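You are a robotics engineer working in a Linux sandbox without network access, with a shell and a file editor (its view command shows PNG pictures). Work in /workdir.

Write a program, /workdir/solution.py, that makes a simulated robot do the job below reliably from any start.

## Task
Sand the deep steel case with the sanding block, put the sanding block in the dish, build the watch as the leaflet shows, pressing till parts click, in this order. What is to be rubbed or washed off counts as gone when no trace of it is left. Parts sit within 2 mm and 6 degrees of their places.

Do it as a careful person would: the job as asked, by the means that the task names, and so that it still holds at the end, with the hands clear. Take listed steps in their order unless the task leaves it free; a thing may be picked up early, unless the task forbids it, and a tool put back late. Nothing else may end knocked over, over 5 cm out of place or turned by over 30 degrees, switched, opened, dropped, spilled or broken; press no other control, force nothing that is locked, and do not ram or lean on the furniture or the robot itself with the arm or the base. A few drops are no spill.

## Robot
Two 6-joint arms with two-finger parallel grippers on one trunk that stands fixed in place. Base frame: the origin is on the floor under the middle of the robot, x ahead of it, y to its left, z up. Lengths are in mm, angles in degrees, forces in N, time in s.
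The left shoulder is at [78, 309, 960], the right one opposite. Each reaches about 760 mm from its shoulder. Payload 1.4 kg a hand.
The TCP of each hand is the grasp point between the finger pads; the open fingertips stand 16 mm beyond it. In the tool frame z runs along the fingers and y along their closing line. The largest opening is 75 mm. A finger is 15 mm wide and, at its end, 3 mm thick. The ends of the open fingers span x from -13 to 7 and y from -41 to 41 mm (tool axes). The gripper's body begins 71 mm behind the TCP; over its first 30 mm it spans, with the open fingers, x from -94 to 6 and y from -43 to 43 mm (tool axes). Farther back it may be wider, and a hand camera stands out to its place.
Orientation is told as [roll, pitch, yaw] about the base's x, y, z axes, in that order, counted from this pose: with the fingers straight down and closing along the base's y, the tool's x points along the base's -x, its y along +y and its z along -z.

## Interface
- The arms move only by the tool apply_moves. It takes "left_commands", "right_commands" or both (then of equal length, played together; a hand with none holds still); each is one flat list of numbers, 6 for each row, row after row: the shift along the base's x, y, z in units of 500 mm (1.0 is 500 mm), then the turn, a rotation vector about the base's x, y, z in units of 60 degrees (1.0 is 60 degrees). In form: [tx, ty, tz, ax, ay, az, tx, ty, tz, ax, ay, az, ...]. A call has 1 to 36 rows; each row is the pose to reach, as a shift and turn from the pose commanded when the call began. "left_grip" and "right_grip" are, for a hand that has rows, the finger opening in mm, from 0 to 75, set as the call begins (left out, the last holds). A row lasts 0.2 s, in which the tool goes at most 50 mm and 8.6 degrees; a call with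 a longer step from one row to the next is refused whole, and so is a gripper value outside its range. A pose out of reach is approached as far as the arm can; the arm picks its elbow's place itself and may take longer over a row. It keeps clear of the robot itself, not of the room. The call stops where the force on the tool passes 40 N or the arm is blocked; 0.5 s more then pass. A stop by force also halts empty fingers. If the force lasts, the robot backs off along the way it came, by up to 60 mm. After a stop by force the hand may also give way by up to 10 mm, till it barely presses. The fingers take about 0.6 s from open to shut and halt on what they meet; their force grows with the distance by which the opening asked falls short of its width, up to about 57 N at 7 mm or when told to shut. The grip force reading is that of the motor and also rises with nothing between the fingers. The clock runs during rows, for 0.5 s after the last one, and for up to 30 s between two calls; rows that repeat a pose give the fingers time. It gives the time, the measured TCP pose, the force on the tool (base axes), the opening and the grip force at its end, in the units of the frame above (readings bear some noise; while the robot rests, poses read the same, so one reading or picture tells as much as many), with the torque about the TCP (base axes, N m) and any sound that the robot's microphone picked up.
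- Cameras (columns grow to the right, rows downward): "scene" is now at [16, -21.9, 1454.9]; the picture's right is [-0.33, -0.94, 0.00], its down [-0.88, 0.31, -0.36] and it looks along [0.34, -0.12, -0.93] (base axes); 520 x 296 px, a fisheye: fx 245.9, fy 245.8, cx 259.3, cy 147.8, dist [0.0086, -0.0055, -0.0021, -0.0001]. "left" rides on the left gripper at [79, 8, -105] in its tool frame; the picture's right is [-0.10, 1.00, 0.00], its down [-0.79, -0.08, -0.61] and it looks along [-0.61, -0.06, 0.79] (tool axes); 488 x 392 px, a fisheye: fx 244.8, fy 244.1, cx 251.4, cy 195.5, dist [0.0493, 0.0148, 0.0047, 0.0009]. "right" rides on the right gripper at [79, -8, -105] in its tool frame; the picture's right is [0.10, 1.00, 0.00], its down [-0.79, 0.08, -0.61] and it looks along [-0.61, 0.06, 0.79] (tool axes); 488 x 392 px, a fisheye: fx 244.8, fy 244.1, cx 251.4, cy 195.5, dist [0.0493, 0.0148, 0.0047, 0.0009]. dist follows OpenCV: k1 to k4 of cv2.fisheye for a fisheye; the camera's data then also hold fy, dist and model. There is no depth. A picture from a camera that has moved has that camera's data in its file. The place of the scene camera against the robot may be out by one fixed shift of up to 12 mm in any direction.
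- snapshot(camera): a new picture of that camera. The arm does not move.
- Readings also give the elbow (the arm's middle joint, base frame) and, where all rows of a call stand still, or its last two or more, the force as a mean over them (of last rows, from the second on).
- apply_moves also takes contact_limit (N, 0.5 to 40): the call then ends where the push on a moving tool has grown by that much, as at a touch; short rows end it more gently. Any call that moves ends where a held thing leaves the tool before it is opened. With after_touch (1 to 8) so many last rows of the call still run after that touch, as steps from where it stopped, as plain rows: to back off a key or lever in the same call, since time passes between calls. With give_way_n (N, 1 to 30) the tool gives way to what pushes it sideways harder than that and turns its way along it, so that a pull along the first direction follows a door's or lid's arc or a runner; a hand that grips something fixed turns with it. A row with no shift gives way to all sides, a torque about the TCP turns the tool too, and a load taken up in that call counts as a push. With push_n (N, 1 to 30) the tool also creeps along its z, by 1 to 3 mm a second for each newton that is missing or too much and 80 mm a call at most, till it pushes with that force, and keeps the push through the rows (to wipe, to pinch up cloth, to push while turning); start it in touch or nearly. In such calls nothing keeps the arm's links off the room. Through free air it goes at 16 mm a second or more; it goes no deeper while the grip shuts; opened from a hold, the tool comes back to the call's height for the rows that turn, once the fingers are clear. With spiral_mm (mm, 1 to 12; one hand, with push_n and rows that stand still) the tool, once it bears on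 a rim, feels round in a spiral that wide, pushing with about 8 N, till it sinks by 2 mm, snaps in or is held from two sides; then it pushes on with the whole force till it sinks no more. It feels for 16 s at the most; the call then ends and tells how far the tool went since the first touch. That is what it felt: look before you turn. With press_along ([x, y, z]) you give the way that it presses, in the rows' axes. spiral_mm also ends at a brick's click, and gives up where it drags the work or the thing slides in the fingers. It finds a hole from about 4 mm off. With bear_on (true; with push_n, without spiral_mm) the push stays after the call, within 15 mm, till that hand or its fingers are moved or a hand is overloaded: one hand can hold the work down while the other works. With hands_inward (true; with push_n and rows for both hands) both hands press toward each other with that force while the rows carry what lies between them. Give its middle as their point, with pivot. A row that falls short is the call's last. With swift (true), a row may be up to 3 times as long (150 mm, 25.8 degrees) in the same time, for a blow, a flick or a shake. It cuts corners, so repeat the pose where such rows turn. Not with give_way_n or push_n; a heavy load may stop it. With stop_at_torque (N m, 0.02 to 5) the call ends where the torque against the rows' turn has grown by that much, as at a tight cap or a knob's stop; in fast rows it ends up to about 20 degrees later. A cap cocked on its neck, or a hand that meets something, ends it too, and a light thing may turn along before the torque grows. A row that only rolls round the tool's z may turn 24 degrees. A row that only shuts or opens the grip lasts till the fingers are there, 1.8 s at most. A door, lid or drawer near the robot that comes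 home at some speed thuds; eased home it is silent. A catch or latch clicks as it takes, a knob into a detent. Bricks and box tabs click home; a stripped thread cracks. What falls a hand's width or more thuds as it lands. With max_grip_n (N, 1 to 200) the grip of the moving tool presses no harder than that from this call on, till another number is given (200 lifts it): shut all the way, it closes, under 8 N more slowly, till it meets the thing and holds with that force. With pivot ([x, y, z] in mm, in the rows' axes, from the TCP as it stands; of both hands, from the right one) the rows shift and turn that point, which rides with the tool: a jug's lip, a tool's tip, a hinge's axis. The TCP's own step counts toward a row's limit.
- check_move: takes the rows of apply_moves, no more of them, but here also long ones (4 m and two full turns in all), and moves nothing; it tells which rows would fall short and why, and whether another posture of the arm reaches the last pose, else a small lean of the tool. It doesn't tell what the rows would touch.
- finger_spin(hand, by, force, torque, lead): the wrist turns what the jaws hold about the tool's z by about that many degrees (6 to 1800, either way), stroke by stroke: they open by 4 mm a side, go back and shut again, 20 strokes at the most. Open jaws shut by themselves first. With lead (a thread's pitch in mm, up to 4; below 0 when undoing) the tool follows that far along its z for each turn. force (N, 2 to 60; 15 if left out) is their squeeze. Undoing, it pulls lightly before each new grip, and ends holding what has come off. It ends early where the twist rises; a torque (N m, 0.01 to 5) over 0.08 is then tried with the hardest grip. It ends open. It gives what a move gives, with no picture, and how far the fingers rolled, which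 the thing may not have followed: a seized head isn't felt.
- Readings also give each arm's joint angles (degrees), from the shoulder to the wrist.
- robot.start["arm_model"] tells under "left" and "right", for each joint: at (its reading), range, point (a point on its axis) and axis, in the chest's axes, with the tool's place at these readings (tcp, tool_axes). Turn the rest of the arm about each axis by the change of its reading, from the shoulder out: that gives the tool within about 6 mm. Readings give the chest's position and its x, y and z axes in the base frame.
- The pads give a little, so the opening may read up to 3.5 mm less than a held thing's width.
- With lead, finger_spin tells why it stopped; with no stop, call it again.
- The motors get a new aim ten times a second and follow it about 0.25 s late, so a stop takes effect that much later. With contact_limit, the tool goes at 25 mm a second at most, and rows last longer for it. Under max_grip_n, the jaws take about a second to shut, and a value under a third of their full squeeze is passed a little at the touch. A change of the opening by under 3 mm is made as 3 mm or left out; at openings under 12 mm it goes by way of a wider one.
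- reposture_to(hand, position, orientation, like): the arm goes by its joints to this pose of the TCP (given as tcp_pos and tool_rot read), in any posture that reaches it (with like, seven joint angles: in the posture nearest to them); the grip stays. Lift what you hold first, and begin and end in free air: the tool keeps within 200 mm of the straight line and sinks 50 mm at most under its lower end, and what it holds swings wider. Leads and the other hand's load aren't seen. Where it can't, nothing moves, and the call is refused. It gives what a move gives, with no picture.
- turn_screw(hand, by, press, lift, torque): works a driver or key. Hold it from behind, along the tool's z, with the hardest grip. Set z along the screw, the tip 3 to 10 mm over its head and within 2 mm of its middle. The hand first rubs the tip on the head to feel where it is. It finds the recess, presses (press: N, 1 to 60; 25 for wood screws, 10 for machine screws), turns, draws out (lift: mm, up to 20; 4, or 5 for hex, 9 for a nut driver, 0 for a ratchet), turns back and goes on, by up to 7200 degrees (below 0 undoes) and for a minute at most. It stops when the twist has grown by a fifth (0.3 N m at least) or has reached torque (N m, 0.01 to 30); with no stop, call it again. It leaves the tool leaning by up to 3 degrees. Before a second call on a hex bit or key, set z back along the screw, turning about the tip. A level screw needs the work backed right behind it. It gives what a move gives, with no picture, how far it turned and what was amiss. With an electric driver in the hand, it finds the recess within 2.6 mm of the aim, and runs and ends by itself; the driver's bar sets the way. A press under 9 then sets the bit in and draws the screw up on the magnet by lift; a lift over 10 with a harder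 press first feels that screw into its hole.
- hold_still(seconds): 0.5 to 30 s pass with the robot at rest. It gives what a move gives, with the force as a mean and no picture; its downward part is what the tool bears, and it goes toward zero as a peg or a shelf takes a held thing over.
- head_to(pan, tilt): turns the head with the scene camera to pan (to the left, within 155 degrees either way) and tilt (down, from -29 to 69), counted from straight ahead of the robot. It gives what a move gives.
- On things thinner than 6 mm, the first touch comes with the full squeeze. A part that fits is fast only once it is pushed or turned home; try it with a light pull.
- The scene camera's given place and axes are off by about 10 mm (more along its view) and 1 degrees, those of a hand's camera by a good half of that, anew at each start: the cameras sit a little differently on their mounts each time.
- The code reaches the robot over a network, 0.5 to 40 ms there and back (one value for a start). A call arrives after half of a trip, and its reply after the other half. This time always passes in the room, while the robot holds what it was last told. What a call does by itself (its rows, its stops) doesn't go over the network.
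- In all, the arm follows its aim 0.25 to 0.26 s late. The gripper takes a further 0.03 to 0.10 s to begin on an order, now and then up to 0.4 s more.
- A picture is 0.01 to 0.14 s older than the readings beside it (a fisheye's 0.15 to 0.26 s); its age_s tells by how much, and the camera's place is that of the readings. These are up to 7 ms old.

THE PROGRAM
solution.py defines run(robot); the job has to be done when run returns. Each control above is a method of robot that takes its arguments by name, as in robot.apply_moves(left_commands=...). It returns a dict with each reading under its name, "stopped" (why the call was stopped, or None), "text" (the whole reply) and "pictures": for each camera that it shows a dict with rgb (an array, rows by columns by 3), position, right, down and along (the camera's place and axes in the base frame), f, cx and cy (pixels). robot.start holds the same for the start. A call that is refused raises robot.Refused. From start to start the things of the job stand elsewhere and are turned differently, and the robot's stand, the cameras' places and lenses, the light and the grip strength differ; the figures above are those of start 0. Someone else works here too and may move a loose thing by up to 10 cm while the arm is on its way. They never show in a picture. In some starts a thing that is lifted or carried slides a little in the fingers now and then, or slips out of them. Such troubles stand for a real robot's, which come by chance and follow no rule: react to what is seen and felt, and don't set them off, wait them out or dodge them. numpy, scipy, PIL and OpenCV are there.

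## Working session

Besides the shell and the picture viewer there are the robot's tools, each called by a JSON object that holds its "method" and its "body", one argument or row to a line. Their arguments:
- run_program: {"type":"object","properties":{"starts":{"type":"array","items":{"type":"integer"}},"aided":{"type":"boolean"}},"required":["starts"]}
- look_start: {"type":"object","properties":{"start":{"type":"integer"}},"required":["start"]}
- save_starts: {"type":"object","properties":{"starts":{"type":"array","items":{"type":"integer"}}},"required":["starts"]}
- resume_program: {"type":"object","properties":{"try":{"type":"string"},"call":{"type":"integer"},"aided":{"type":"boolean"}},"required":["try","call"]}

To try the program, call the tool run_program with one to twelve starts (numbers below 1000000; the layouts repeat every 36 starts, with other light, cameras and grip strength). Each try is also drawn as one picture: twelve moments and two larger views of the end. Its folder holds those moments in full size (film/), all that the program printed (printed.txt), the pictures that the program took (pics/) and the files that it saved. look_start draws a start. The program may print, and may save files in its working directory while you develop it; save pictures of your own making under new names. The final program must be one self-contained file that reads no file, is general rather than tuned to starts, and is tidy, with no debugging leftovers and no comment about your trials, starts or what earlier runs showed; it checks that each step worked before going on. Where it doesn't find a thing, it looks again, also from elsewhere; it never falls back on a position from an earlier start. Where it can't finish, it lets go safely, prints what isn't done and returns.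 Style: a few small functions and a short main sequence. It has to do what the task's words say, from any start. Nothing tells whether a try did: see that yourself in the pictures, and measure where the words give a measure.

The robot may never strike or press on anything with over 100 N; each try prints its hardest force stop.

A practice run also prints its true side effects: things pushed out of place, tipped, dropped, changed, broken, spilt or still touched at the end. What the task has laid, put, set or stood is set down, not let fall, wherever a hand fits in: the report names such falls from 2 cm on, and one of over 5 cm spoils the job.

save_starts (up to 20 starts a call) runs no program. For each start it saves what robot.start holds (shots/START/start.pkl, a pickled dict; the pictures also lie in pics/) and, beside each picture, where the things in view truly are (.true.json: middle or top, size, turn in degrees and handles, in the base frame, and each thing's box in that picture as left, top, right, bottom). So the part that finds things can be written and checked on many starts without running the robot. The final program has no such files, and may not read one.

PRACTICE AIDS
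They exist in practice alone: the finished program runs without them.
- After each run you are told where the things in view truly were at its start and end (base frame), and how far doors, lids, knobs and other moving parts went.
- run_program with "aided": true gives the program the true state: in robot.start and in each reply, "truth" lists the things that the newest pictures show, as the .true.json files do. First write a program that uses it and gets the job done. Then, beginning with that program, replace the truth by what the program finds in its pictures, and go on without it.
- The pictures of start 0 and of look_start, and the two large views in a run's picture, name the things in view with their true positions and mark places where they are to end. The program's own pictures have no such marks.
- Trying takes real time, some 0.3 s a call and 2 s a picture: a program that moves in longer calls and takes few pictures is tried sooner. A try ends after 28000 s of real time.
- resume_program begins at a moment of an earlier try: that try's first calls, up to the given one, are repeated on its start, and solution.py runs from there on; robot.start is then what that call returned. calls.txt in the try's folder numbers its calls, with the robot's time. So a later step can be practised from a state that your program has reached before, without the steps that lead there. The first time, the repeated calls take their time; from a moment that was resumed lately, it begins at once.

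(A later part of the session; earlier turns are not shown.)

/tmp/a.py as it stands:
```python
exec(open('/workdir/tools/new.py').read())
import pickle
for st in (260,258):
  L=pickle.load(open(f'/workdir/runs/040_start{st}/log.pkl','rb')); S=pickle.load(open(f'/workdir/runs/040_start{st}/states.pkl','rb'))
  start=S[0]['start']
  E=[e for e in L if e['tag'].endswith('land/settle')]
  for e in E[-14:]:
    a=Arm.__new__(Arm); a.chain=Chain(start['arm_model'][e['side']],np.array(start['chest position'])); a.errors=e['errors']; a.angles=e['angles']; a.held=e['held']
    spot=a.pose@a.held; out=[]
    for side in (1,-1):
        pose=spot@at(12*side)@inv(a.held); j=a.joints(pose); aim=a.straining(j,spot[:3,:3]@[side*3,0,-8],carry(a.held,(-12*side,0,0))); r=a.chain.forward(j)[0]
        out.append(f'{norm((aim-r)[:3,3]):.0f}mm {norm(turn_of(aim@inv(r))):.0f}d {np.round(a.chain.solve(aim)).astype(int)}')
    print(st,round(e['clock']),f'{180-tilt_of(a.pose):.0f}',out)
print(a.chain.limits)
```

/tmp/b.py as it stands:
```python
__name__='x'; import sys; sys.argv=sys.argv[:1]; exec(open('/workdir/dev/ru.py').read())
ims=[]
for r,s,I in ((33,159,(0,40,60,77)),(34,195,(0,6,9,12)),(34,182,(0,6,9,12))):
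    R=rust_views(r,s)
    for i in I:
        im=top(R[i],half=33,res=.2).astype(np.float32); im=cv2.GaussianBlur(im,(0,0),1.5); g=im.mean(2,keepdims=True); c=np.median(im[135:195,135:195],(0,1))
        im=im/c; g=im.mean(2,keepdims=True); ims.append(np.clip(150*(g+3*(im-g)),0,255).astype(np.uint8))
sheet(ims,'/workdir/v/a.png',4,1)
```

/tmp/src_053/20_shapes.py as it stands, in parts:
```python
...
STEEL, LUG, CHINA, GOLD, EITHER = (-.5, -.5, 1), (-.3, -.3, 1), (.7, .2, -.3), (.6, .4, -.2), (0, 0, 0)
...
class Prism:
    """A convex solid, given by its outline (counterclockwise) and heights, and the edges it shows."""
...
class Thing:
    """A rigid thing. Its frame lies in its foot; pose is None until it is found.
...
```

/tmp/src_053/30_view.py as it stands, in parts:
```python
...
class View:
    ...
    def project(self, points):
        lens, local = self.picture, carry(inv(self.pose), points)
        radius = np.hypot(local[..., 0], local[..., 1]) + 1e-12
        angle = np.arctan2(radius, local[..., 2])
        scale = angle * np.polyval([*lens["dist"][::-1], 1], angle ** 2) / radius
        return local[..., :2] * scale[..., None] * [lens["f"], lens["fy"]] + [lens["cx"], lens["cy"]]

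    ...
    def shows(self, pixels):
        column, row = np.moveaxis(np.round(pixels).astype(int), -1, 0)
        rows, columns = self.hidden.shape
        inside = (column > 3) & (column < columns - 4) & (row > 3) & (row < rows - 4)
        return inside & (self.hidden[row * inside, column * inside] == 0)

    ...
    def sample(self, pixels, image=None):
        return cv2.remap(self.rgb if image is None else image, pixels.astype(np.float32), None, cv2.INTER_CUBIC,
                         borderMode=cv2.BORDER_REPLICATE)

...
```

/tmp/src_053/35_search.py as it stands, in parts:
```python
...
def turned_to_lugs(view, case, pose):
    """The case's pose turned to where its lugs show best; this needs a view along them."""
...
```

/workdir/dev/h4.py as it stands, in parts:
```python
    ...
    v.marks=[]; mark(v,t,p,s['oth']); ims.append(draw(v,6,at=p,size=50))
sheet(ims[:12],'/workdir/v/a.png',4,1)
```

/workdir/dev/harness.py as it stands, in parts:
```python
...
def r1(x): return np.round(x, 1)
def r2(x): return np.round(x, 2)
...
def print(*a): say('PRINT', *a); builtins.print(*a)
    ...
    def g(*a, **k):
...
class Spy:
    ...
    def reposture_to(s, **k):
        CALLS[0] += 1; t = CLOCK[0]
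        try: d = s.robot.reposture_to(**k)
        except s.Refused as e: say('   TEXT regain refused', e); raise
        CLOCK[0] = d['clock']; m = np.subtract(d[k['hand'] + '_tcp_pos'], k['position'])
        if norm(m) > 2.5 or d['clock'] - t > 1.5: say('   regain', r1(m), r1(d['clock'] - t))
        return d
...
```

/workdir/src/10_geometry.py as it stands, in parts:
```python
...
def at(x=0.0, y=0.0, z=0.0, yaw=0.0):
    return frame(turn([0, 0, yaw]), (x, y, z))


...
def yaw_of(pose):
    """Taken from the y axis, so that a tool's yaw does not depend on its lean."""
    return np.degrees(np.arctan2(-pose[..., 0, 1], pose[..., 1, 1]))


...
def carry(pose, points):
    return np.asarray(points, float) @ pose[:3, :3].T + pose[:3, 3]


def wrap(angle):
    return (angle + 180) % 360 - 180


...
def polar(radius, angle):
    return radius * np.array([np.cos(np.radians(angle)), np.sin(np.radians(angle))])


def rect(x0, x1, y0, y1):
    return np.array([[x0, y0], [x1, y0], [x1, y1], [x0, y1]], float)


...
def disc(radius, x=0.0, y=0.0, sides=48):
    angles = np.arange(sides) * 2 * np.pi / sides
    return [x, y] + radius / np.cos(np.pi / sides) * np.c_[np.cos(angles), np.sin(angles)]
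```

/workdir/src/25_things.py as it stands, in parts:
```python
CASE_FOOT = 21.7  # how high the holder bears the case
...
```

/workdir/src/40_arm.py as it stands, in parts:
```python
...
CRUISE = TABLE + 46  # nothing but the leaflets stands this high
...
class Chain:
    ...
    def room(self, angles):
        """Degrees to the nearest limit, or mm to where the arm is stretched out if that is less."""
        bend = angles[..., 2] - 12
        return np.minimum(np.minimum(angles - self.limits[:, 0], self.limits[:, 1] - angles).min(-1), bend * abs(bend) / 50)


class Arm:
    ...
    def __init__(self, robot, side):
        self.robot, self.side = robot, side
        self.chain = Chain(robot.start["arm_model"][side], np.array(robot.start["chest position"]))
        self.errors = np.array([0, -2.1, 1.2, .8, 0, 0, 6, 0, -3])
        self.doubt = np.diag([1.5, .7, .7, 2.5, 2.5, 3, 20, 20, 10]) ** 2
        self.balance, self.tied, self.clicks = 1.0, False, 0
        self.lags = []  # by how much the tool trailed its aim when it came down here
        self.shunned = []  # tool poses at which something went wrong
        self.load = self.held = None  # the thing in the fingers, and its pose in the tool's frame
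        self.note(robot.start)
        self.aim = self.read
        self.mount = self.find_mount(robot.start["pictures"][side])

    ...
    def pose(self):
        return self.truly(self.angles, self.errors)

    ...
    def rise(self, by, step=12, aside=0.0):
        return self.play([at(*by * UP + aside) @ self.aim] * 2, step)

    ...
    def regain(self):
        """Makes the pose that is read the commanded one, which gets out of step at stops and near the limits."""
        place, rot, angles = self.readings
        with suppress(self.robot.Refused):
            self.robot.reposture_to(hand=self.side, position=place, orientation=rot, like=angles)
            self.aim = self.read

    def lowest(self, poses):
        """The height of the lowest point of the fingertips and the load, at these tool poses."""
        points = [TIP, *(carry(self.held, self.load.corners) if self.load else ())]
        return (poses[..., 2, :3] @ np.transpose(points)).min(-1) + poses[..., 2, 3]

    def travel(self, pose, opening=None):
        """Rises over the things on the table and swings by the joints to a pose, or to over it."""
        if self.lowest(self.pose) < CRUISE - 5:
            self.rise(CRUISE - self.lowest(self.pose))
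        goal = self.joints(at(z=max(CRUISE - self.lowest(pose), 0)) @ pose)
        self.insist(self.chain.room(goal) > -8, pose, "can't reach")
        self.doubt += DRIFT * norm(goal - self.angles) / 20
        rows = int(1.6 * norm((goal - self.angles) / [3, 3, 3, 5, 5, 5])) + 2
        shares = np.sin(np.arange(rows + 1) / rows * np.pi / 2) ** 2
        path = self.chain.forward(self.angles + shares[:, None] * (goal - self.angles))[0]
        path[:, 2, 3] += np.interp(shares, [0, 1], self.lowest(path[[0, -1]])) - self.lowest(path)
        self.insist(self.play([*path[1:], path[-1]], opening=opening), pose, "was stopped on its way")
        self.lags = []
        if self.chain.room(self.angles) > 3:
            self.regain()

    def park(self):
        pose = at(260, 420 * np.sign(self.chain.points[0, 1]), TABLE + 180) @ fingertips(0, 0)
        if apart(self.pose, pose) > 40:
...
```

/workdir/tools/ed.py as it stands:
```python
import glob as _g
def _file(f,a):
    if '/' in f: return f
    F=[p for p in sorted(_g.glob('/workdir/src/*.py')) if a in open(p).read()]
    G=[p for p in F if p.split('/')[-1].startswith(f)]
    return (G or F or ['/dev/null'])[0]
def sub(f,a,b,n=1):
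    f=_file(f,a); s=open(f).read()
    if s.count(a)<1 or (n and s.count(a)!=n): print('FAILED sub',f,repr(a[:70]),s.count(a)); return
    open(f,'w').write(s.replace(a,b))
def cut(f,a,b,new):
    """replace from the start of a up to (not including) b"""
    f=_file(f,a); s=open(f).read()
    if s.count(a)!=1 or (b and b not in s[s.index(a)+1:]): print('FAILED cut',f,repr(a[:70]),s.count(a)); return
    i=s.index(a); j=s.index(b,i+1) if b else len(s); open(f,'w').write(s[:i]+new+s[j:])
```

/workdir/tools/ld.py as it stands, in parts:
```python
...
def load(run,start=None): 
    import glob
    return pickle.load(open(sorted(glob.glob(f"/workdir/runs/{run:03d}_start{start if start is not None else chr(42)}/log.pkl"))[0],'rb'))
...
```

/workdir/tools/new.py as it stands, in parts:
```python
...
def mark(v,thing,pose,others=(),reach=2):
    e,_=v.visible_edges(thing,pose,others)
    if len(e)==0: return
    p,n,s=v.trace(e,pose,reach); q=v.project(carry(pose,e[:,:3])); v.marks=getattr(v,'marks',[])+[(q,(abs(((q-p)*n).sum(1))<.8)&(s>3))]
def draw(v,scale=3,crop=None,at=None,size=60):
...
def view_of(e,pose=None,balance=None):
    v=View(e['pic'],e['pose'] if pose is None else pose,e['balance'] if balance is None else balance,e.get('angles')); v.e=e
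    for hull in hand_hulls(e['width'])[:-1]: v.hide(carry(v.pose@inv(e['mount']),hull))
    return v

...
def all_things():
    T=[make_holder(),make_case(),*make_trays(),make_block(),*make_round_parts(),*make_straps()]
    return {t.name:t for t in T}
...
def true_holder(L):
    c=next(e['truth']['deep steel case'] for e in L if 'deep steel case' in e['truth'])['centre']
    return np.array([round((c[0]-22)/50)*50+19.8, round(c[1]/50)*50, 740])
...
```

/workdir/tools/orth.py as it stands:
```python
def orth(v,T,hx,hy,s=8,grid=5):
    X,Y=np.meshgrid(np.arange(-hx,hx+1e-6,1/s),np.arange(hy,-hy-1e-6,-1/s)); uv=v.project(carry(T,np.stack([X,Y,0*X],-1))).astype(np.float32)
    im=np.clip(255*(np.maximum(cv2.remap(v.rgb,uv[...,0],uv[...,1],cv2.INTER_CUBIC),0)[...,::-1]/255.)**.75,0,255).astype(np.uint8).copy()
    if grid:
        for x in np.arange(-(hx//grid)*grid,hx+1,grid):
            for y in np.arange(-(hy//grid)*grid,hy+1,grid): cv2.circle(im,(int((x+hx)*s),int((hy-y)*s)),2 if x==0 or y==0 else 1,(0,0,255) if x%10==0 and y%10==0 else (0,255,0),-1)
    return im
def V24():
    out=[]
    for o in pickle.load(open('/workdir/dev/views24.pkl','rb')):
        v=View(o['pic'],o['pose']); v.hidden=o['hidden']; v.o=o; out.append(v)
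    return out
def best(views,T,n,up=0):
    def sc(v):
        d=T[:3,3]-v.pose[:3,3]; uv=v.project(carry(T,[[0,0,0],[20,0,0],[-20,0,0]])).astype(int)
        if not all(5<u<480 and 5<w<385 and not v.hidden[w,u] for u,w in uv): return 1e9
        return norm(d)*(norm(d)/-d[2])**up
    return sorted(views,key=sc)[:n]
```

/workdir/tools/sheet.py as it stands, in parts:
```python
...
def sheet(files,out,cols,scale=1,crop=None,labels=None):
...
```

```bash
cd /workdir && python3 - <<'E'
exec(open('tools/ed.py').read())
sub('40','''        if self.lowest(self.pose) < CRUISE - 5:
            self.rise(CRUISE - self.lowest(self.pose))
        goal =''','''        for _ in range(3):
            if self.lowest(self.pose) < CRUISE - 5:
                self.rise(CRUISE - self.lowest(self.pose))
        self.regain()
        goal =''')
sub('40','''        self.lags = []
        if self.chain.room(self.angles) > 3:
            self.regain()
''','''        self.lags = []
        self.regain()
''')
sub('40','''        with suppress(self.robot.Refused):
            self.robot.reposture_to(hand=self.side, position=place, orientation=rot, like=angles)
            self.aim = self.read
''','''        if self.chain.room(self.angles) > 3:
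            with suppress(self.robot.Refused):
                self.robot.reposture_to(hand=self.side, position=place, orientation=rot, like=angles)
                self.aim = self.read
''')
E
cat dev/harness.py 2>/dev/null | head -90; ls dev | tr '\n' ' '; cat mk.sh
```

```text
# ================================================================== DEV HARNESS
import resource, pickle, builtins, functools, time, traceback
np.set_printoptions(linewidth=220, suppress=True, formatter={'float': lambda x: f'{x:g}'})
_out = open('log.txt', 'w'); LOG = []; TRUTH = {}; CLOCK = [0]; DEPTH = [0]; BENCH = []; SPY = []; QUIET = [True]; CALLS = [0]
def r1(x): return np.round(x, 1)
def r2(x): return np.round(x, 2)
def say(*a): builtins.print(f'{CLOCK[0]:6.1f}', ' ' * DEPTH[0], *a, file=_out, flush=True)
def print(*a): say('PRINT', *a); builtins.print(*a)
def P(T):
    h = BENCH[0].holder.pose if BENCH else None; p = T[:3, 3] - (0 if T[2, 3] < 300 else (0, 0, TABLE) if h is None else h[:3, 3])
    return f'({p[0]:.1f} {p[1]:.1f} {p[2]:.1f} y{yaw_of(T):.1f} t{min(tilt_of(T),180-tilt_of(T)):.1f})'
def show(x):
    if isinstance(x, Thing): return x.name
    if isinstance(x, Arm): return x.side
    if isinstance(x, View): return f'#{getattr(x,"index","?")}'
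    if isinstance(x, np.ndarray): return P(x) if x.shape == (4, 4) else str(r2(x)) if x.size < 8 else '.'
    if isinstance(x, (list, tuple)): return '[' + ' '.join(map(show, x)) + ']' if len(x) < 5 else '.'
    if isinstance(x, (float, np.floating)): return f'{x:.2f}'
    return str(x) if isinstance(x, (int, str, bool, np.bool_, type(None))) else '.'
def traced(f, name, quiet=False):
    @functools.wraps(f)
    def g(*a, **k):
        if not quiet: say('>', name, *[show(x) for x in a if show(x) != '.'], f'@{CALLS[0]}')
        DEPTH[0] += 1
        try: r = f(*a, **k)
        except Exception as e: DEPTH[0] -= 1; say('!', name, repr(e)); raise
        DEPTH[0] -= 1
        if quiet: say('=', name, *[show(x) for x in a if show(x) != '.'], '->', show(r))
        elif r is not None: say('<', name, show(r))
        return r
    return g
NAMES = {'holder': 'deep steel case', 'case': 'deep steel case', 'parts board': 'watch parts board', 'dial': 'dial movement', 'glass': 'domed watch glass', 'bezel': 'fluted bezel'}
MID = {'glass': 2.6, 'movement ring': 2.25, 'dial': 3.6, 'bezel': 3.5, 'sanding block': 11, 'dish': 7.2, 'parts board': 9.5, 'strap rest': 8.5}
def true_text(name, pose=None):
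    t = SPY[0].seen.get(NAMES.get(name, name))
    if not t or 'centre' not in t: return ''
    if pose is None or not HOLDER or BENCH[0].holder.pose is None: return f"T[{t['centre'][0]:.0f} {t['centre'][1]:.0f} {t['foot_top_z'][0]-740:.0f}..{t['foot_top_z'][1]-740:.0f} yaw {t.get('yaw')} tilt {t.get('tilt')}]"
    mid = carry(pose, {'tail strap': (56.7, 0, 1.8), 'buckle strap': (42.7, 0, 2), 'case': (2.2, 0, 5.9)}.get(name, (0, 0, MID.get(name, 0))))
    rel = np.array(t['centre']) - HOLDER[0]; err = mid - BENCH[0].holder.pose[:3, 3] - rel
    dy = wrap(yaw_of(pose) - t.get('yaw', 0) - {'dial': 90, 'case': 90, 'buckle strap': 180}.get(name, 0))
    if name not in ('dial', 'tail strap', 'buckle strap'): dy = (dy + 90) % 180 - 90
    ytxt = '' if name in ('glass', 'bezel', 'movement ring') else f' {dy:.1f}d'
    return f"T[{rel[0]:.0f} {rel[1]:.0f} {t['foot_top_z'][0]-740:.0f}..{t['foot_top_z'][1]-740:.0f} y{t.get('yaw'):.0f} t{t.get('tilt'):.0f}] E[{err[0]:.1f} {err[1]:.1f} {err[2]:.1f}{ytxt}]"
HOLDER = []
class Spy:
    def __init__(s, robot): s.robot = robot; s.start = robot.start; s.Refused = robot.Refused; s.truth(robot.start); SPY.append(s)
    def truth(s, d):
        s.seen = {t['name']: t for t in d.get('truth') or [] if 'centre' in t or 'top' in t}; TRUTH.update(s.seen)
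        c = s.seen.get('deep steel case')
        if c and not HOLDER: HOLDER.append(np.array([round((c['centre'][0] - 22) / 50) * 50 + 19.8, round(c['centre'][1] / 50) * 50, 740]))
    def snapshot(s, **k):
        d = s.robot.snapshot(**k); s.truth(d); CALLS[0] += 1; return d
    def reposture_to(s, **k):
        CALLS[0] += 1; t = CLOCK[0]
        try: d = s.robot.reposture_to(**k)
        except s.Refused as e: say('   TEXT regain refused', e); raise
        CLOCK[0] = d['clock']; m = np.subtract(d[k['hand'] + '_tcp_pos'], k['position'])
        if norm(m) > 2.5 or d['clock'] - t > 1.5: say('   regain', r1(m), r1(d['clock'] - t))
        return d
    def hold_still(s, **k):
        d = s.robot.hold_still(**k); CLOCK[0] = d['clock']; CALLS[0] += 1
        if 'heard' in d['text']: say('   TEXT', [l for l in d['text'].split('\n') if 'heard' in l])
        return d
    def apply_moves(s, **k):
        if CLOCK[0] > CLOCK_LIMIT: raise RuntimeError('clock limit')
        d = s.robot.apply_moves(**k); CLOCK[0] = d['clock']; s.last = d; CALLS[0] += 1
        extra = [l for l in d['text'].split('\n') if not l.startswith(('left_', 'right_', 'chest', 'head', 'clock', 'left joints', 'right joints', 'stops so far')) and 'joints allow' not in l]
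        side = 'left' if 'left_commands' in k else 'right'
        if extra: say('   TEXT', extra, d[side + '_wrist_force'], 'width', d[side + '_grip_width'])
        return d
_look = Arm.look
def look(s, *a, **k):
    v = _look(s, *a, **k); v.index = len(LOG); st = [f.name for f in traceback.extract_stack()]
    v.entry = dict(pic=v.picture, side=s.side, read=s.read, errors=s.errors, angles=s.angles, mount=s.mount, width=s.width, balance=s.balance, aim=s.aim,
        truth=dict(s.robot.seen), clock=CLOCK[0], tag='/'.join(n for n in st[-14:] if n in TAGS), load=s.load and s.load.name, held=s.held, fits=[], pose=v.pose,
        things={t.name: t.pose for t in BENCH[0].things})
    LOG.append(v.entry); return v
Arm.look = look
_fit = View.fit
def fit(s, thing, guess, *a, **k):
    r = _fit(s, thing, guess, *a, **k); q, pose, _ = r
    if hasattr(s, 'entry'):
        s.entry['fits'].append((thing.name, guess, pose, q, s.pose)); d = inv(guess) @ pose; s.last_fit = (q, d)
    return r
View.fit = fit
_init = Bench.__init__
def init(s, robot): BENCH.append(s); _init(s, robot)
Bench.__init__ = init
def dtext(d): return f'{r1(d[:3,3])}{r1(turn_of(d))}'
an1.py an2.py arm0.py b1.py ba.py ba2.py ba4.pkl board4.pkl cal1.py cal2.py cal3.py cal4.py cal5.py cam.py caseviews.pkl core0.py core1.py core2.py cy0.py cy1.py d1.py d2.py d3.py e1.py e10.py e11.py e12.py e13.py e2.py e3.py e4.py e5.py e6.py e7.py e8.py e9.py e_body.py e_drift.py fing4.pkl g1.py g2.py g3.py g4.py g5.py g6.py g7.py geom0.py h1.py h2.py h3.py h4.py h5.py h6.py h7.py h8.py harness.py holder4.pkl hrows.pkl hviews.pkl k1.py k2.py k3.py k4.py kin.py ld0.py ld1.py lib0.py loadviews.pkl lviews.pkl m1.pkl m1.py m2.py m3.py nosand.py o1.py o2.py o3.npy o3.py o4.py o5.py o6.py ortho.py p1.py p2.py p3.py p4.py p5.py p6.py p7.py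 p8.py p9.py prof.py pv.py q1.py ru.py ru2.py ru3.py ru4.py ru5.py ru6.py ru7.py ru8.py ru9.py rust.py s1.py s2.py s3.py s4.py s5.py s6.py s7.py s8.py src_old1 strapviews.pkl survey15.pkl survey15b.pkl survey15c.pkl t1.py t2.py t3.py t4.py t5.py t6.py t7.py t8.py tie1.py views24.pkl vis.py x1.py x2.py x3.py x4.py x5.py x6.py x7.py x_body.py x_dial.py x_drift.py y1.py y2.py yaws.py yviews.pkl #!/bin/bash
# ./mk.sh            -> clean solution.py
# ./mk.sh a.py b.py  -> src + dev/a.py + harness + dev/b.py ... ("H" stands for the harness)
cd /workdir; cat src/*.py > solution.py
for f in "$@"; do if [ $f = H ]; then cat dev/harness.py; else cat dev/$f; fi >> solution.py; done
python3 -m py_compile solution.py && wc -l solution.py
```

```bash
cd /workdir && grep -n "regain" src/*.py && sed -n '/def travel/,/def park/p' src/40_arm.py && cat dev/cy0.py dev/cy1.py && cat tools/ld.py && ls runs | tail -50 | tr '\n' ' '
```

```text
src/40_arm.py:210:    def regain(self):
src/40_arm.py:228:        self.regain()
src/40_arm.py:238:        self.regain()
    def travel(self, pose, opening=None):
        """Rises over the things on the table and swings by the joints to a pose, or to over it."""
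        for _ in range(3):
            if self.lowest(self.pose) < CRUISE - 5:
                self.rise(CRUISE - self.lowest(self.pose))
        self.regain()
        goal = self.joints(at(z=max(CRUISE - self.lowest(pose), 0)) @ pose)
        self.insist(self.chain.room(goal) > -8, pose, "can't reach")
        self.doubt += DRIFT * norm(goal - self.angles) / 20
        rows = int(1.6 * norm((goal - self.angles) / [3, 3, 3, 5, 5, 5])) + 2
        shares = np.sin(np.arange(rows + 1) / rows * np.pi / 2) ** 2
        path = self.chain.forward(self.angles + shares[:, None] * (goal - self.angles))[0]
        path[:, 2, 3] += np.interp(shares, [0, 1], self.lowest(path[[0, -1]])) - self.lowest(path)
        self.insist(self.play([*path[1:], path[-1]], opening=opening), pose, "was stopped on its way")
        self.lags = []
        self.regain()

    def park(self):
exec(open('/workdir/tools/new.py').read())
out=[]
for p in sorted(glob.glob('/workdir/runs/0[23]*/log.pkl')):
    run,st=int(p.split('/')[3][:3]),int(p.split('start')[1].split('/')[0])
    try: L=load(run,st); H0=true_holder(L)
    except Exception: continue
    for i,e in enumerate(L):
        H=e.get('things',{}).get('holder'); c=e['truth'].get('deep steel case')
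        if H is None or c is None or 'centre' not in c or c['tilt']>1 or c['foot_top_z'][0]>762.5: continue
        cam=carry(inv(H),e['pose'][:3,3]); az=np.degrees(np.arctan2(abs(cam[1]),-cam[0]))
        if az>50 and 150<cam[2]<200 and 60<norm(cam[:2])<150 and ('look_at' in e['tag'] or not e['load']):
            f=[f for f in e['fits'] if f[0]=='holder']
            if not f or max(x[3] for x in f)<.7: continue
            f=max(f,key=lambda x:x[3]); on=[n for n in ('dial movement','fluted bezel','buckle strap','tail strap') if 'centre' in e['truth'].get(n,{}) and norm((e['truth'][n]['centre']-H0)[:2])<(90 if 'strap' in n else 9) and e['truth'][n]['foot_top_z'][0]>758]
            out.append(dict(e={k:e[k] for k in ('pic','balance','width','mount','things','load','held','tag')}|{'pose':H@inv(f[2])@f[4]},yaw=c['yaw']+90,off=np.subtract(c['centre'],H0)[:2]-(2.2,0),id=(run,st,i),on=on,cam=cam))
pickle.dump(out,open('/workdir/dev/caseviews.pkl','wb')); print(len(out))
case=make_case(); E=[]
for o in out:
    v=view_of(o['e']); H=o['e']['things']['holder']; y=yaw_of(inv(H)@turned_to_lugs(v,case,H@at(z=CASE_FOOT))); E.append((y-o['yaw'],len(o['on']),'watch' if o['e']['tag'].endswith('look_at') else ''))
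for n in range(5):
    for k in ('watch',''): print(n,k,[float(r1(e[0])) for e in E if e[1]==n and e[2]==k])
exec(open('/workdir/tools/new.py').read())
O=[o for o in pickle.load(open('/workdir/dev/caseviews.pkl','rb')) if abs(o['yaw'])<15]; B=all_things(); case=B['case']; R=[]
for o in O:
    if 'fluted bezel' not in o['on']: continue
    v=view_of(o['e']); H=o['e']['things']['holder']; C=H@at(z=CASE_FOOT); Y=lambda C:yaw_of(inv(H)@turned_to_lugs(v,case,C))-o['yaw']
    F=v.fit(B['bezel'],C@B['bezel'].seat,(1,1,.1,.1,.1,.1),(3,2,2)); d=(inv(C)@F.pose)[:2,3]
    R.append((Y(C),Y(C@at(*o['off'])),Y(C@at(*d)),*(d-o['off']),F.quality,np.sign(o['cam'][1]),len(o['on'])))
R=np.array(R); print(len(R),'rms',r2(np.sqrt((R[:,:5]**2).mean(0))))
for s in (1,-1): print(s,'mean',r2(R[R[:,6]==s,:6].mean(0)),'sd',r2(R[R[:,6]==s,:6].std(0)),(R[:,6]==s).sum())
import pickle,cv2,numpy as np,sys
sys.path.insert(0,'/workdir/tools'); sys.path.insert(0,'/workdir/dev')
from sheet import sheet
def load(run,start=None): 
    import glob
    return pickle.load(open(sorted(glob.glob(f"/workdir/runs/{run:03d}_start{start if start is not None else chr(42)}/log.pkl"))[0],'rb'))
def up(e): return np.ascontiguousarray(e['pic']['rgb'][::-1,::-1,::-1])
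036_start195 036_start204 036_start226 036_start249 037_start182 037_start204 037_start226 037_start249 038_start182 038_start226 039_start182 039_start226 039_start249 040_start257 040_start258 040_start260 040_start284 041_start253 041_start260 041_start269 041_start284 042_start291 042_start293 042_start306 042_start307 042_start311 042_start322 043_start322 044_start322 045_start322 046_start322 047_start322 048_start322 049_start288 050_start293 051_start306 052_start291 052_start293 052_start294 052_start305 052_start307 052_start322 053_start307 054_start294 055_start291 055_start293 055_start294 055_start305 055_start307 055_start320 
```

```bash
cd /workdir && cat > dev/cy2.py <<'E'
exec(open('/workdir/tools/new.py').read())
out=[]
for p in sorted(glob.glob('/workdir/runs/0[345]*/log.pkl')):
    run,st=int(p.split('/')[3][:3]),int(p.split('start')[1].split('/')[0])
    if run<32: continue
    try: L=load(run,st); H0=true_holder(L)
    except Exception: continue
    for i,e in enumerate(L):
        H=e.get('things',{}).get('holder'); c=e['truth'].get('deep steel case')
        if H is None or c is None or 'centre' not in c or c['tilt']>1 or c['foot_top_z'][0]>762.5 or norm((c['centre']-H0)[:2])>6: continue
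        cam=carry(inv(H),e['pose'][:3,3])
        if norm(cam-[0,0,27])>260: continue
        f=[f for f in e['fits'] if f[0]=='holder']
        if not f or max(x[3] for x in f)<.62: continue
        f=max(f,key=lambda x:x[3]); on=[n for n in ('dial movement','fluted bezel','buckle strap','tail strap') if 'centre' in e['truth'].get(n,{}) and norm((e['truth'][n]['centre']-H0)[:2])<(90 if 'strap' in n else 9) and e['truth'][n]['foot_top_z'][0]>758]
        anch=[g for g in e['fits'] if g[0]!='holder']
        yaw=c['yaw']+90
        out.append(dict(e={k:e[k] for k in ('pic','balance','width','mount','things','load','held','tag')}|{'pose':anch[0][4] if anch else H@inv(f[2])@f[4]},yaw=wrap(yaw),
             off=np.subtract(c['centre'],H0)[:2]-polar(2.2,yaw),id=(run,st,i),on=on,cam=cam,truth=e['truth'],H0=H0))
pickle.dump(out,open('/workdir/dev/caseviews2.pkl','wb')); print(len(out))
import collections
print(collections.Counter((o['e']['tag'].split('/')[-2:][0],len(o['on']),bool(o['e']['load'])) for o in out).most_common(40))
E
python3 dev/cy2.py; ls -la dev/caseviews2.pkl; free -g | head -2
```

```text
-rw-r--r-- 1 agent agent 1869761873 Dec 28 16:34 dev/caseviews2.pkl
               total        used        free      shared  buff/cache   available
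Mem:               3           0           3           0           0           3bash: 20346 Killed                     python3 dev/cy2.py
```

```bash
cd /workdir && rm dev/caseviews2.pkl && mkdir -p /tmp/cv && df -h /tmp | tail -1 && python3 - <<'E'
s=open('dev/cy2.py').read()
s=s.replace("on=on,cam=cam,truth=e['truth'],H0=H0))","on=on,cam=cam,truth=e['truth'],H0=H0))\n        o=out[-1]; pickle.dump(o['e'].pop('pic'),open('/tmp/cv/%d_%d_%d.pkl'%o['id'],'wb'))")
s=s.replace("'/workdir/runs/0[345]*/log.pkl'","'/workdir/runs/0[345]*/log.pkl'").replace("run<32","run<34")
open('dev/cy2.py','w').write(s)
E
python3 dev/cy2.py; du -sh /tmp/cv dev/caseviews2.pkl
```

```text
/dev/vda        252G  9.0G   73G  12% /
2291
[(('land', 0, True), 371), (('rust_map', 0, True), 212), (('take', 0, False), 165), (('sand', 0, True), 159), (('sand_quarter', 0, True), 142), (('land', 1, True), 87), (('press', 3, False), 72), (('fetch', 0, True), 63), (('drop_in', 1, False), 53), (('press', 1, False), 52), (('fit_cover', 1, False), 50), (('straighten', 2, False), 50), (('take', 1, False), 50), (('straighten', 3, False), 47), (('lay_on_case', 1, True), 46), (('survey', 0, False), 45), (('sand_once', 0, True), 43), (('press', 2, False), 42), (('fit_dial', 1, False), 40), (('drop_in', 0, False), 38), (('land', 3, True), 38), (('land', 2, True), 35), (('press', 4, False), 29), (('take', 3, False), 28), (('lay_on_case', 0, True), 24), (('lay_on_case', 3, True), 23), (('search', 1, False), 23), (('fit_strap', 3, False), 22), (('lay_on_case', 2, True), 19), (('fit_cover', 2, False), 19), (('pinch', 3, False), 18), (('spin_dial', 1, False), 17), (('take', 2, False), 15), (('set_aside', 0, True), 14), (('look_at', 0, False), 13), (('fit_dial', 0, False), 13), (('pinch', 2, False), 11), (('fetch', 1, True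), 11), (('fetch', 3, True), 10), (('survey', 1, False), 9)]
1.3G	/tmp/cv
6.9M	dev/caseviews2.pkl
```

```bash
cd /workdir && cat > dev/cy3.py <<'E'
exec(open('/workdir/tools/new.py').read())
O=[o for o in pickle.load(open('/workdir/dev/caseviews2.pkl','rb')) if abs(o['yaw'])<15]; B=all_things(); case=B['case']
def V(o):
    e=dict(o['e']); e['pic']=pickle.load(open('/tmp/cv/%d_%d_%d.pkl'%o['id'],'rb')); return view_of(e)
def Ctrue(o): return o['e']['things']['holder']@at(*o['off'],CASE_FOOT,o['yaw'])
def Cnom(o): return o['e']['things']['holder']@at(z=CASE_FOOT)
def geo(o):
    c=carry(inv(o['e']['pose']),Cnom(o)[:3,3]); return np.degrees(np.arctan2(c[:2],c[2]))
W=[o for o in O if o['e']['tag'].split('/')[-2:][0] in ('straighten','fit_dial') and not o['e']['load']]
E
cat > /tmp/a.py <<'E'
exec(open('/workdir/dev/cy3.py').read())
import random; random.seed(1)
ims=[]
for o in random.sample([o for o in W if 'fluted bezel' in o['on']],12)+random.sample([o for o in W if 'fluted bezel' not in o['on']],8):
    v=V(o); y=yaw_of(inv(Cnom(o))@turned_to_lugs(v,case,Cnom(o)))
    mark(v,case,Ctrue(o))
    im=draw(v,4,at=Ctrue(o)@at(z=5),size=52) if 0 else None
    v.marks=[]; im=draw(v,4,at=Ctrue(o)@at(z=5),size=56)
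    cv2.putText(im,f"{o['id']} {np.round(o['cam']).astype(int)} e{y-o['yaw']:.1f}",(3,14),0,.5,(0,0,255),1); ims.append(im)
sheet(ims,4,'/workdir/v/a.png') if 0 else None
rows=[np.hstack(ims[k:k+4]) for k in range(0,20,4)]; cv2.imwrite('/workdir/v/a.png',np.vstack(rows))
E
python3 /tmp/a.py
```

```text
(no output)
```

View /workdir/v/a.png

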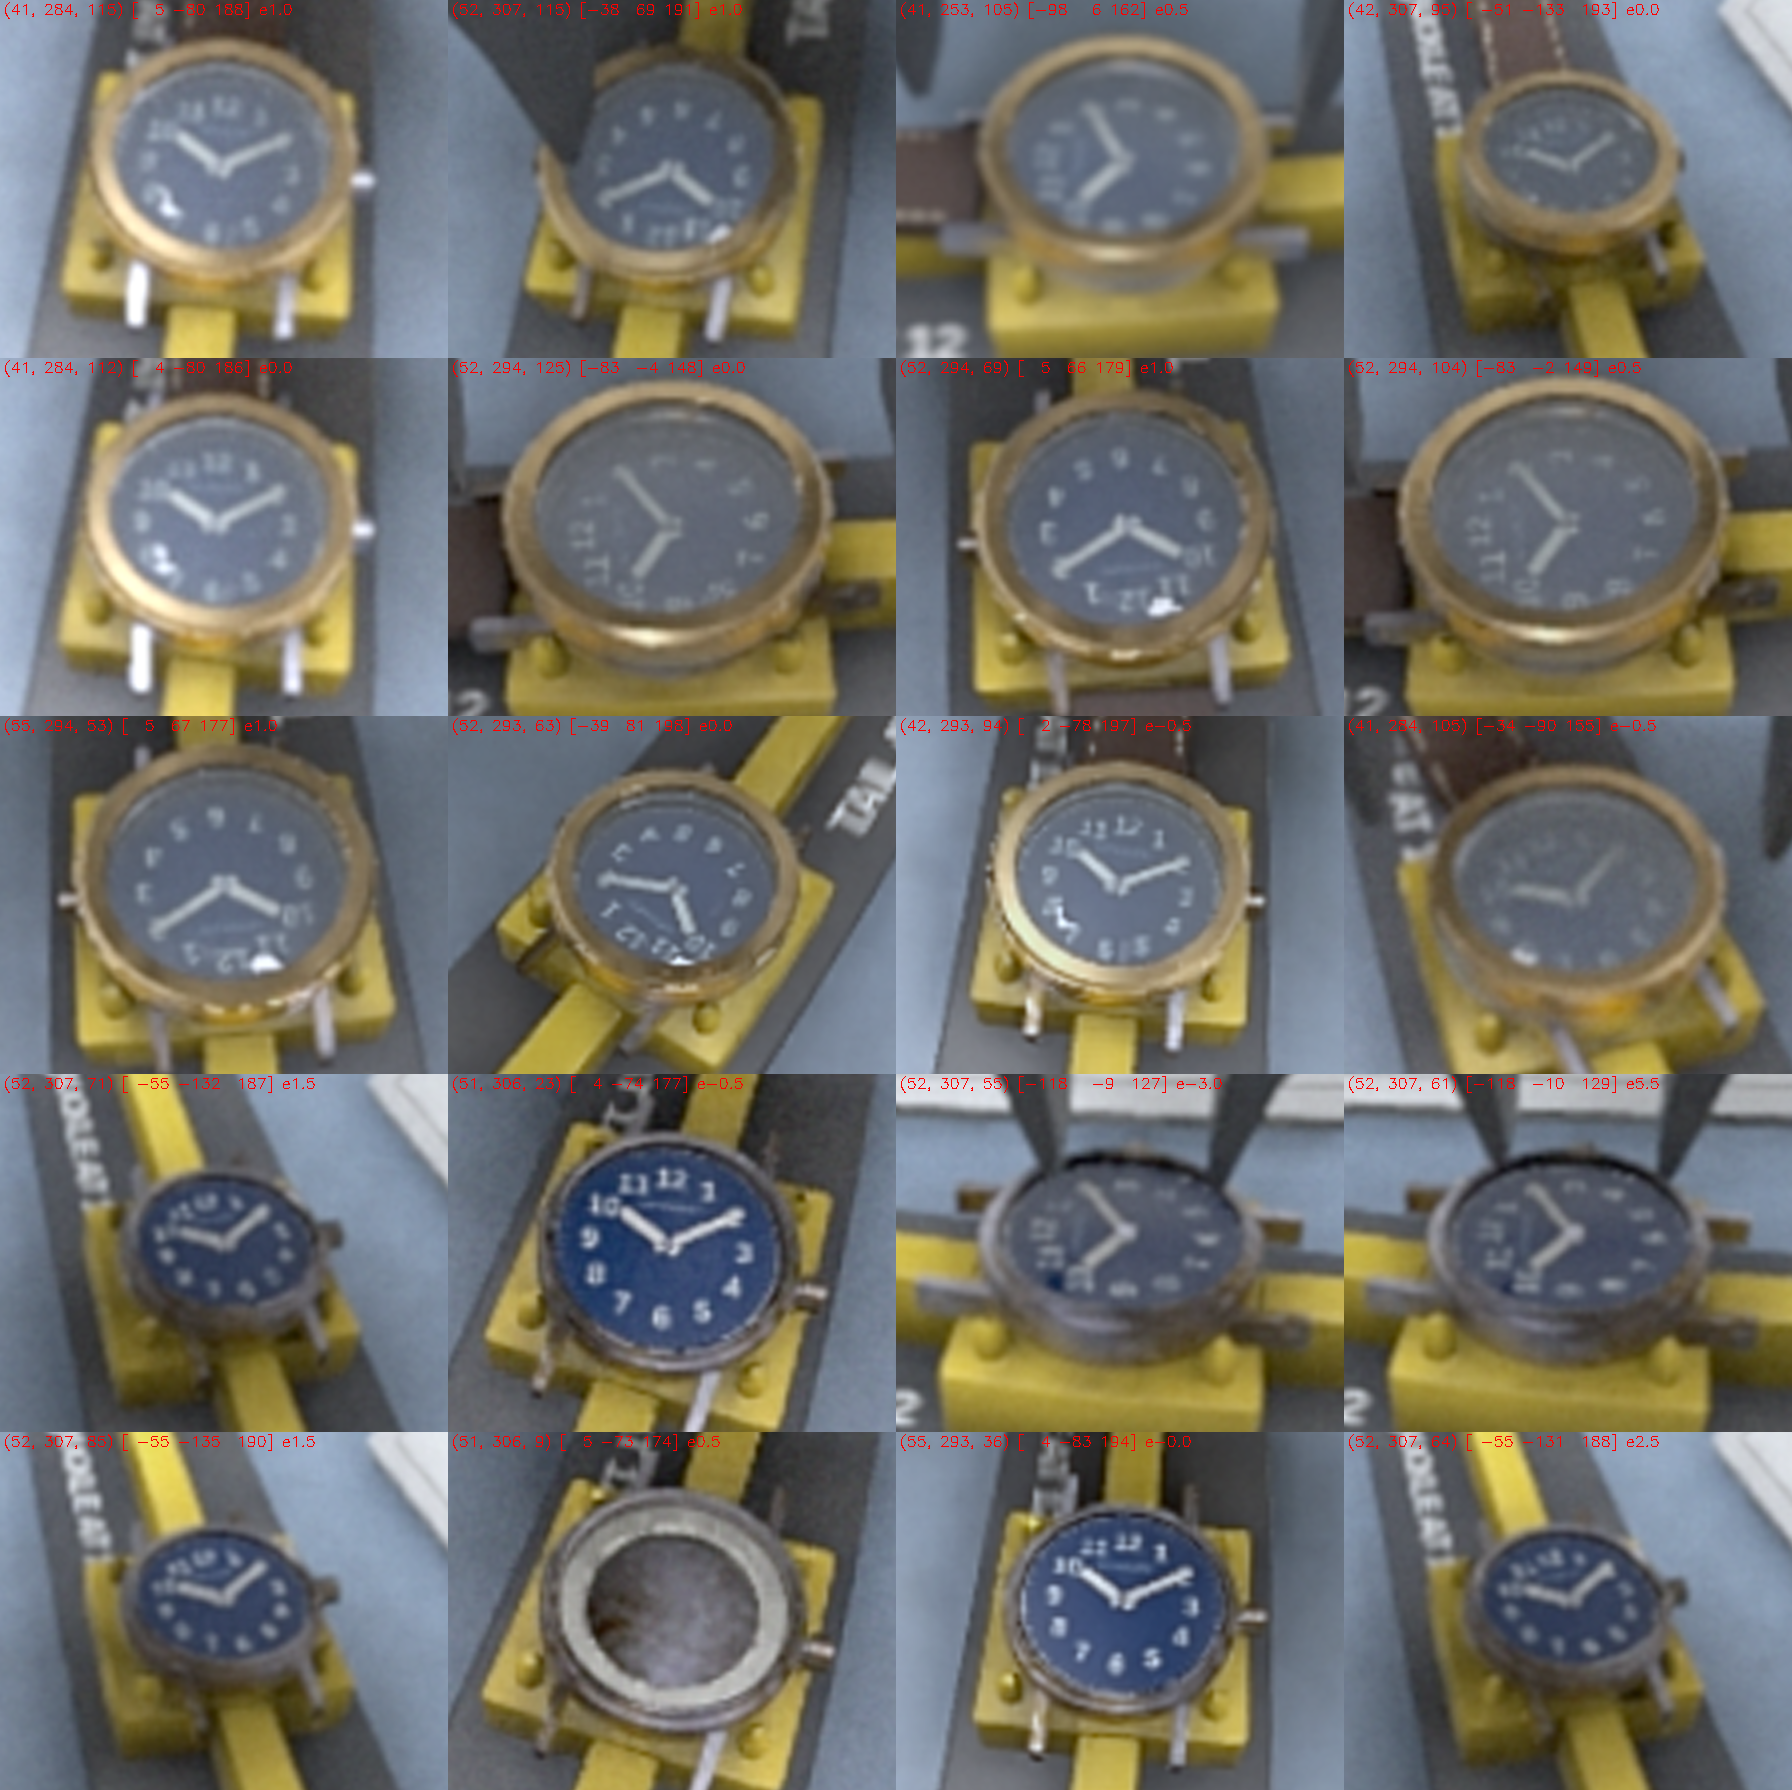

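```bash
cd /workdir && cat > dev/cy4.py <<'E'
exec(open('/workdir/dev/cy3.py').read())
from scipy.ndimage import gaussian_filter
holder=B['holder']
def others_of(o):
    r=[]
    for n,t in (('buckle strap',0),('tail strap',0),('sanding block',0),('movement ring',0),('dial',0),('bezel',0),('glass',0)):
        e=o['e']; p=e['things'].get(n)
        if e['load']==n: p=e['pose']@inv(e['mount'])@e['held']
        if p is not None: B[n].pose=p; r.append(B[n])
    return r
def lug_scores(v,o,pose,yaws,shifts,G=dict(x0=10.9,x1=13.6,y1=29.6,z0=0.,z1=5.4),thr=.5,S=4,mode=0):
    H=o['e']['things']['holder']
    c=np.round(v.project(pose[:3,3])).astype(int); R=64
    def fill(img,pts,val): cv2.fillConvexPoly(img,cv2.convexHull(np.round(((v.project(pts)-c+R+.5)*S-.5)*16).astype(np.int32)),val,shift=4)
    px=(np.dstack(np.meshgrid(np.arange(2*R*S),np.arange(2*R*S)))+.5)/S-.5+c-R
    exp=np.zeros((2*R*S,)*2,np.uint8)
    fill(exp,carry(H,holder.solids[1].corners),1)
    fill(exp,carry(H,Prism(rect(-5.4,5.4,-45,45),6.8,21.6).corners),1)
    for s in holder.solids[3:]: fill(exp,carry(H,s.corners),1)
    fill(exp,carry(pose,Prism(disc(21.8),0,11.3).corners),0)
    for t in others_of(o):
        for s in t.solids: fill(exp,carry(t.pose,s.corners),0)
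    exp=exp*v.shows(px)
    rgb=v.sample(px).clip(1)
    if mode==0: Y=np.log(rgb+8)@[.5,.5,-1]
    else: Y=(rgb@[.5,.5,-1])/(rgb.mean(2)+8)
    if exp.sum()<50: return None
    lev=np.percentile(Y[exp>0],75)
    Wt=(exp*(thr-np.clip(Y/lev,0,1))).astype(np.float32)
    lugs=np.array([Prism(rect(*sorted((G['x0']*x,G['x1']*x)),*sorted((17*y,G['y1']*y))),G['z0'],G['z1']).corners for x in (1,-1) for y in (1,-1)])
    # per-lug table over its own shift
    out=np.zeros((len(shifts),len(yaws))); 
    for i,sh in enumerate(shifts):
        for j,yaw in enumerate(yaws):
            m=np.zeros_like(exp); P=pose@at(*sh,0,yaw)
            for l in lugs: fill(m,carry(P,l),1)
            out[i,j]=cv2.mean(Wt,m)[0]*cv2.countNonZero(m)/S**2
    return out,Wt
def klass(o):
    c=o['cam']; az=np.degrees(np.arctan2(abs(c[1]),-c[0])); return ('side' if az<25 else 'diag' if az<55 else 'along')+('N' if norm(c-[0,0,27])<200 else 'F')
E
cat > /tmp/a.py <<'E'
exec(open('/workdir/dev/cy4.py').read())
import time,random; random.seed(0)
print(len(W),[tuple(r2(o['off'])) for o in W[::12]])
yaws=np.arange(-12,12.1,1.); sh=[(x,0) for x in (-1.2,-.6,0,.6,1.2)]
R={}; t=time.time(); ims=[]
for o in W:
    v=V(o); r=lug_scores(v,o,Cnom(o),yaws,sh)
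    if r is None: continue
    s=r[0]; s2=(s-1.5*np.array(sh)[:,:1]**2).max(0)
    def pk(s):
        k=np.clip(s.argmax(),1,len(s)-2); return yaws[k]+np.clip(.5*(s[k-1]-s[k+1])/min(s[k-1]-2*s[k]+s[k+1],-1e-6),-1,1)
    old=yaw_of(inv(Cnom(o))@turned_to_lugs(v,case,Cnom(o)))
    R.setdefault((klass(o),len(o['on'])>1),[]).append((old-o['yaw'],pk(s[2])-o['yaw'],pk(s2)-o['yaw'],s.max()))
    if random.random()<.1: ims.append(np.clip(128+255*r[1][::-1,::-1],0,255).astype(np.uint8))
print(time.time()-t)
for k in sorted(R):
    a=np.array(R[k]); print(k,len(a),'rms',r1(np.sqrt((a[:,:3]**2).mean(0))),'max',r1(abs(a[:,:3]).max(0)),'score',r1(np.median(a[:,3])))
cv2.imwrite('/workdir/v/a.png',np.vstack([np.hstack(ims[k:k+4]) for k in (0,4,8)]))
E
python3 /tmp/a.py
```

```text
150 [(np.float64(0.01), np.float64(0.15)), (np.float64(0.02), np.float64(0.69)), (np.float64(0.0), np.float64(0.04)), (np.float64(1.0), np.float64(0.0)), (np.float64(1.0), np.float64(0.92)), (np.float64(0.01), np.float64(0.15)), (np.float64(-1.0), np.float64(-0.04)), (np.float64(0.0), np.float64(0.88)), (np.float64(1.0), np.float64(0.0)), (np.float64(1.0), np.float64(-1.04)), (np.float64(0.02), np.float64(1.31)), (np.float64(0.0), np.float64(0.0)), (np.float64(0.02), np.float64(0.73))]
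7.86509895324707
('alongF', False) 21 rms [1.6 3.9 3.8] max [2.5 5.7 5.8] score 10.5
('alongF', True) 4 rms [1.5 2.8 1.8] max [3.  4.6 2.9] score -1.6
('alongN', False) 24 rms [0.3 1.2 1. ] max [0.5 2.5 2. ] score 36.0
('alongN', True) 75 rms [2.1 2.6 2.3] max [11.5 10.3  9. ] score 39.7
('diagN', True) 5 rms [1.7 2.7 2.3] max [2.5 4.7 4.1] score 50.7
('sideN', False) 8 rms [2.8 0.6 0.3] max [5.5 1.2 0.5] score 80.1
('sideN', True) 13 rms [1.1 1.5 1.7] max [3.5 2.3 3.1] score 72.1Traceback (most recent call last):
  File "/tmp/a.py", line 18, in <module>
    cv2.imwrite('/workdir/v/a.png',np.vstack([np.hstack(ims[k:k+4]) for k in (0,4,8)]))
                                   ~~~~~~~~~^^^^^^^^^^^^^^^^^^^^^^^^^^^^^^^^^^^^^^^^^^
    return _nx.concatenate(arrs, 0, dtype=dtype, casting=casting)
           ~~~~~~~~~~~~~~~^^^^^^^^^^^^^^^^^^^^^^^^^^^^^^^^^^^^^^^
ValueError: all the input array dimensions except for the concatenation axis must match exactly, but along dimension 1, the array at index 0 has size 2048 and the array at index 2 has size 1536
```

```bash
cd /workdir && cat > /tmp/a.py <<'E'
exec(open('/workdir/dev/cy4.py').read())
yaws=np.arange(-12,12.1,1.)
ims=[];E=[]
for o in W:
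    v=V(o); old=yaw_of(inv(Cnom(o))@turned_to_lugs(v,case,Cnom(o)))-o['yaw']; E.append(old)
    if abs(old)>=2 and len(o['on'])>1:
        v.marks=[]; mark(v,holder,o['e']['things']['holder'],[]); 
        lug=Thing('l',[Prism(rect(*sorted((10.9*x,13.6*x)),*sorted((22*y,29.6*y))),5.3,5.4,LUG,LUG,gap=1.5) for x in (1,-1) for y in (1,-1)]); mark(v,lug,Cnom(o)@at(yaw=o['yaw']))
        im=draw(v,4,at=Ctrue(o)@at(z=5),size=56)
        cv2.putText(im,f"{o['id']} {np.round(o['cam']).astype(int)} e{old:.1f} y{o['yaw']:.0f} {np.round(geo(o))}",(3,14),0,.45,(0,0,255),1); ims.append(im)
print(len(ims)); ims=(ims+[0*ims[0]]*16)[:16]
cv2.imwrite('/workdir/v/a.png',np.vstack([np.hstack(ims[k:k+4]) for k in (0,4,8,12)]))
E
python3 /tmp/a.py
```

```text
16
```

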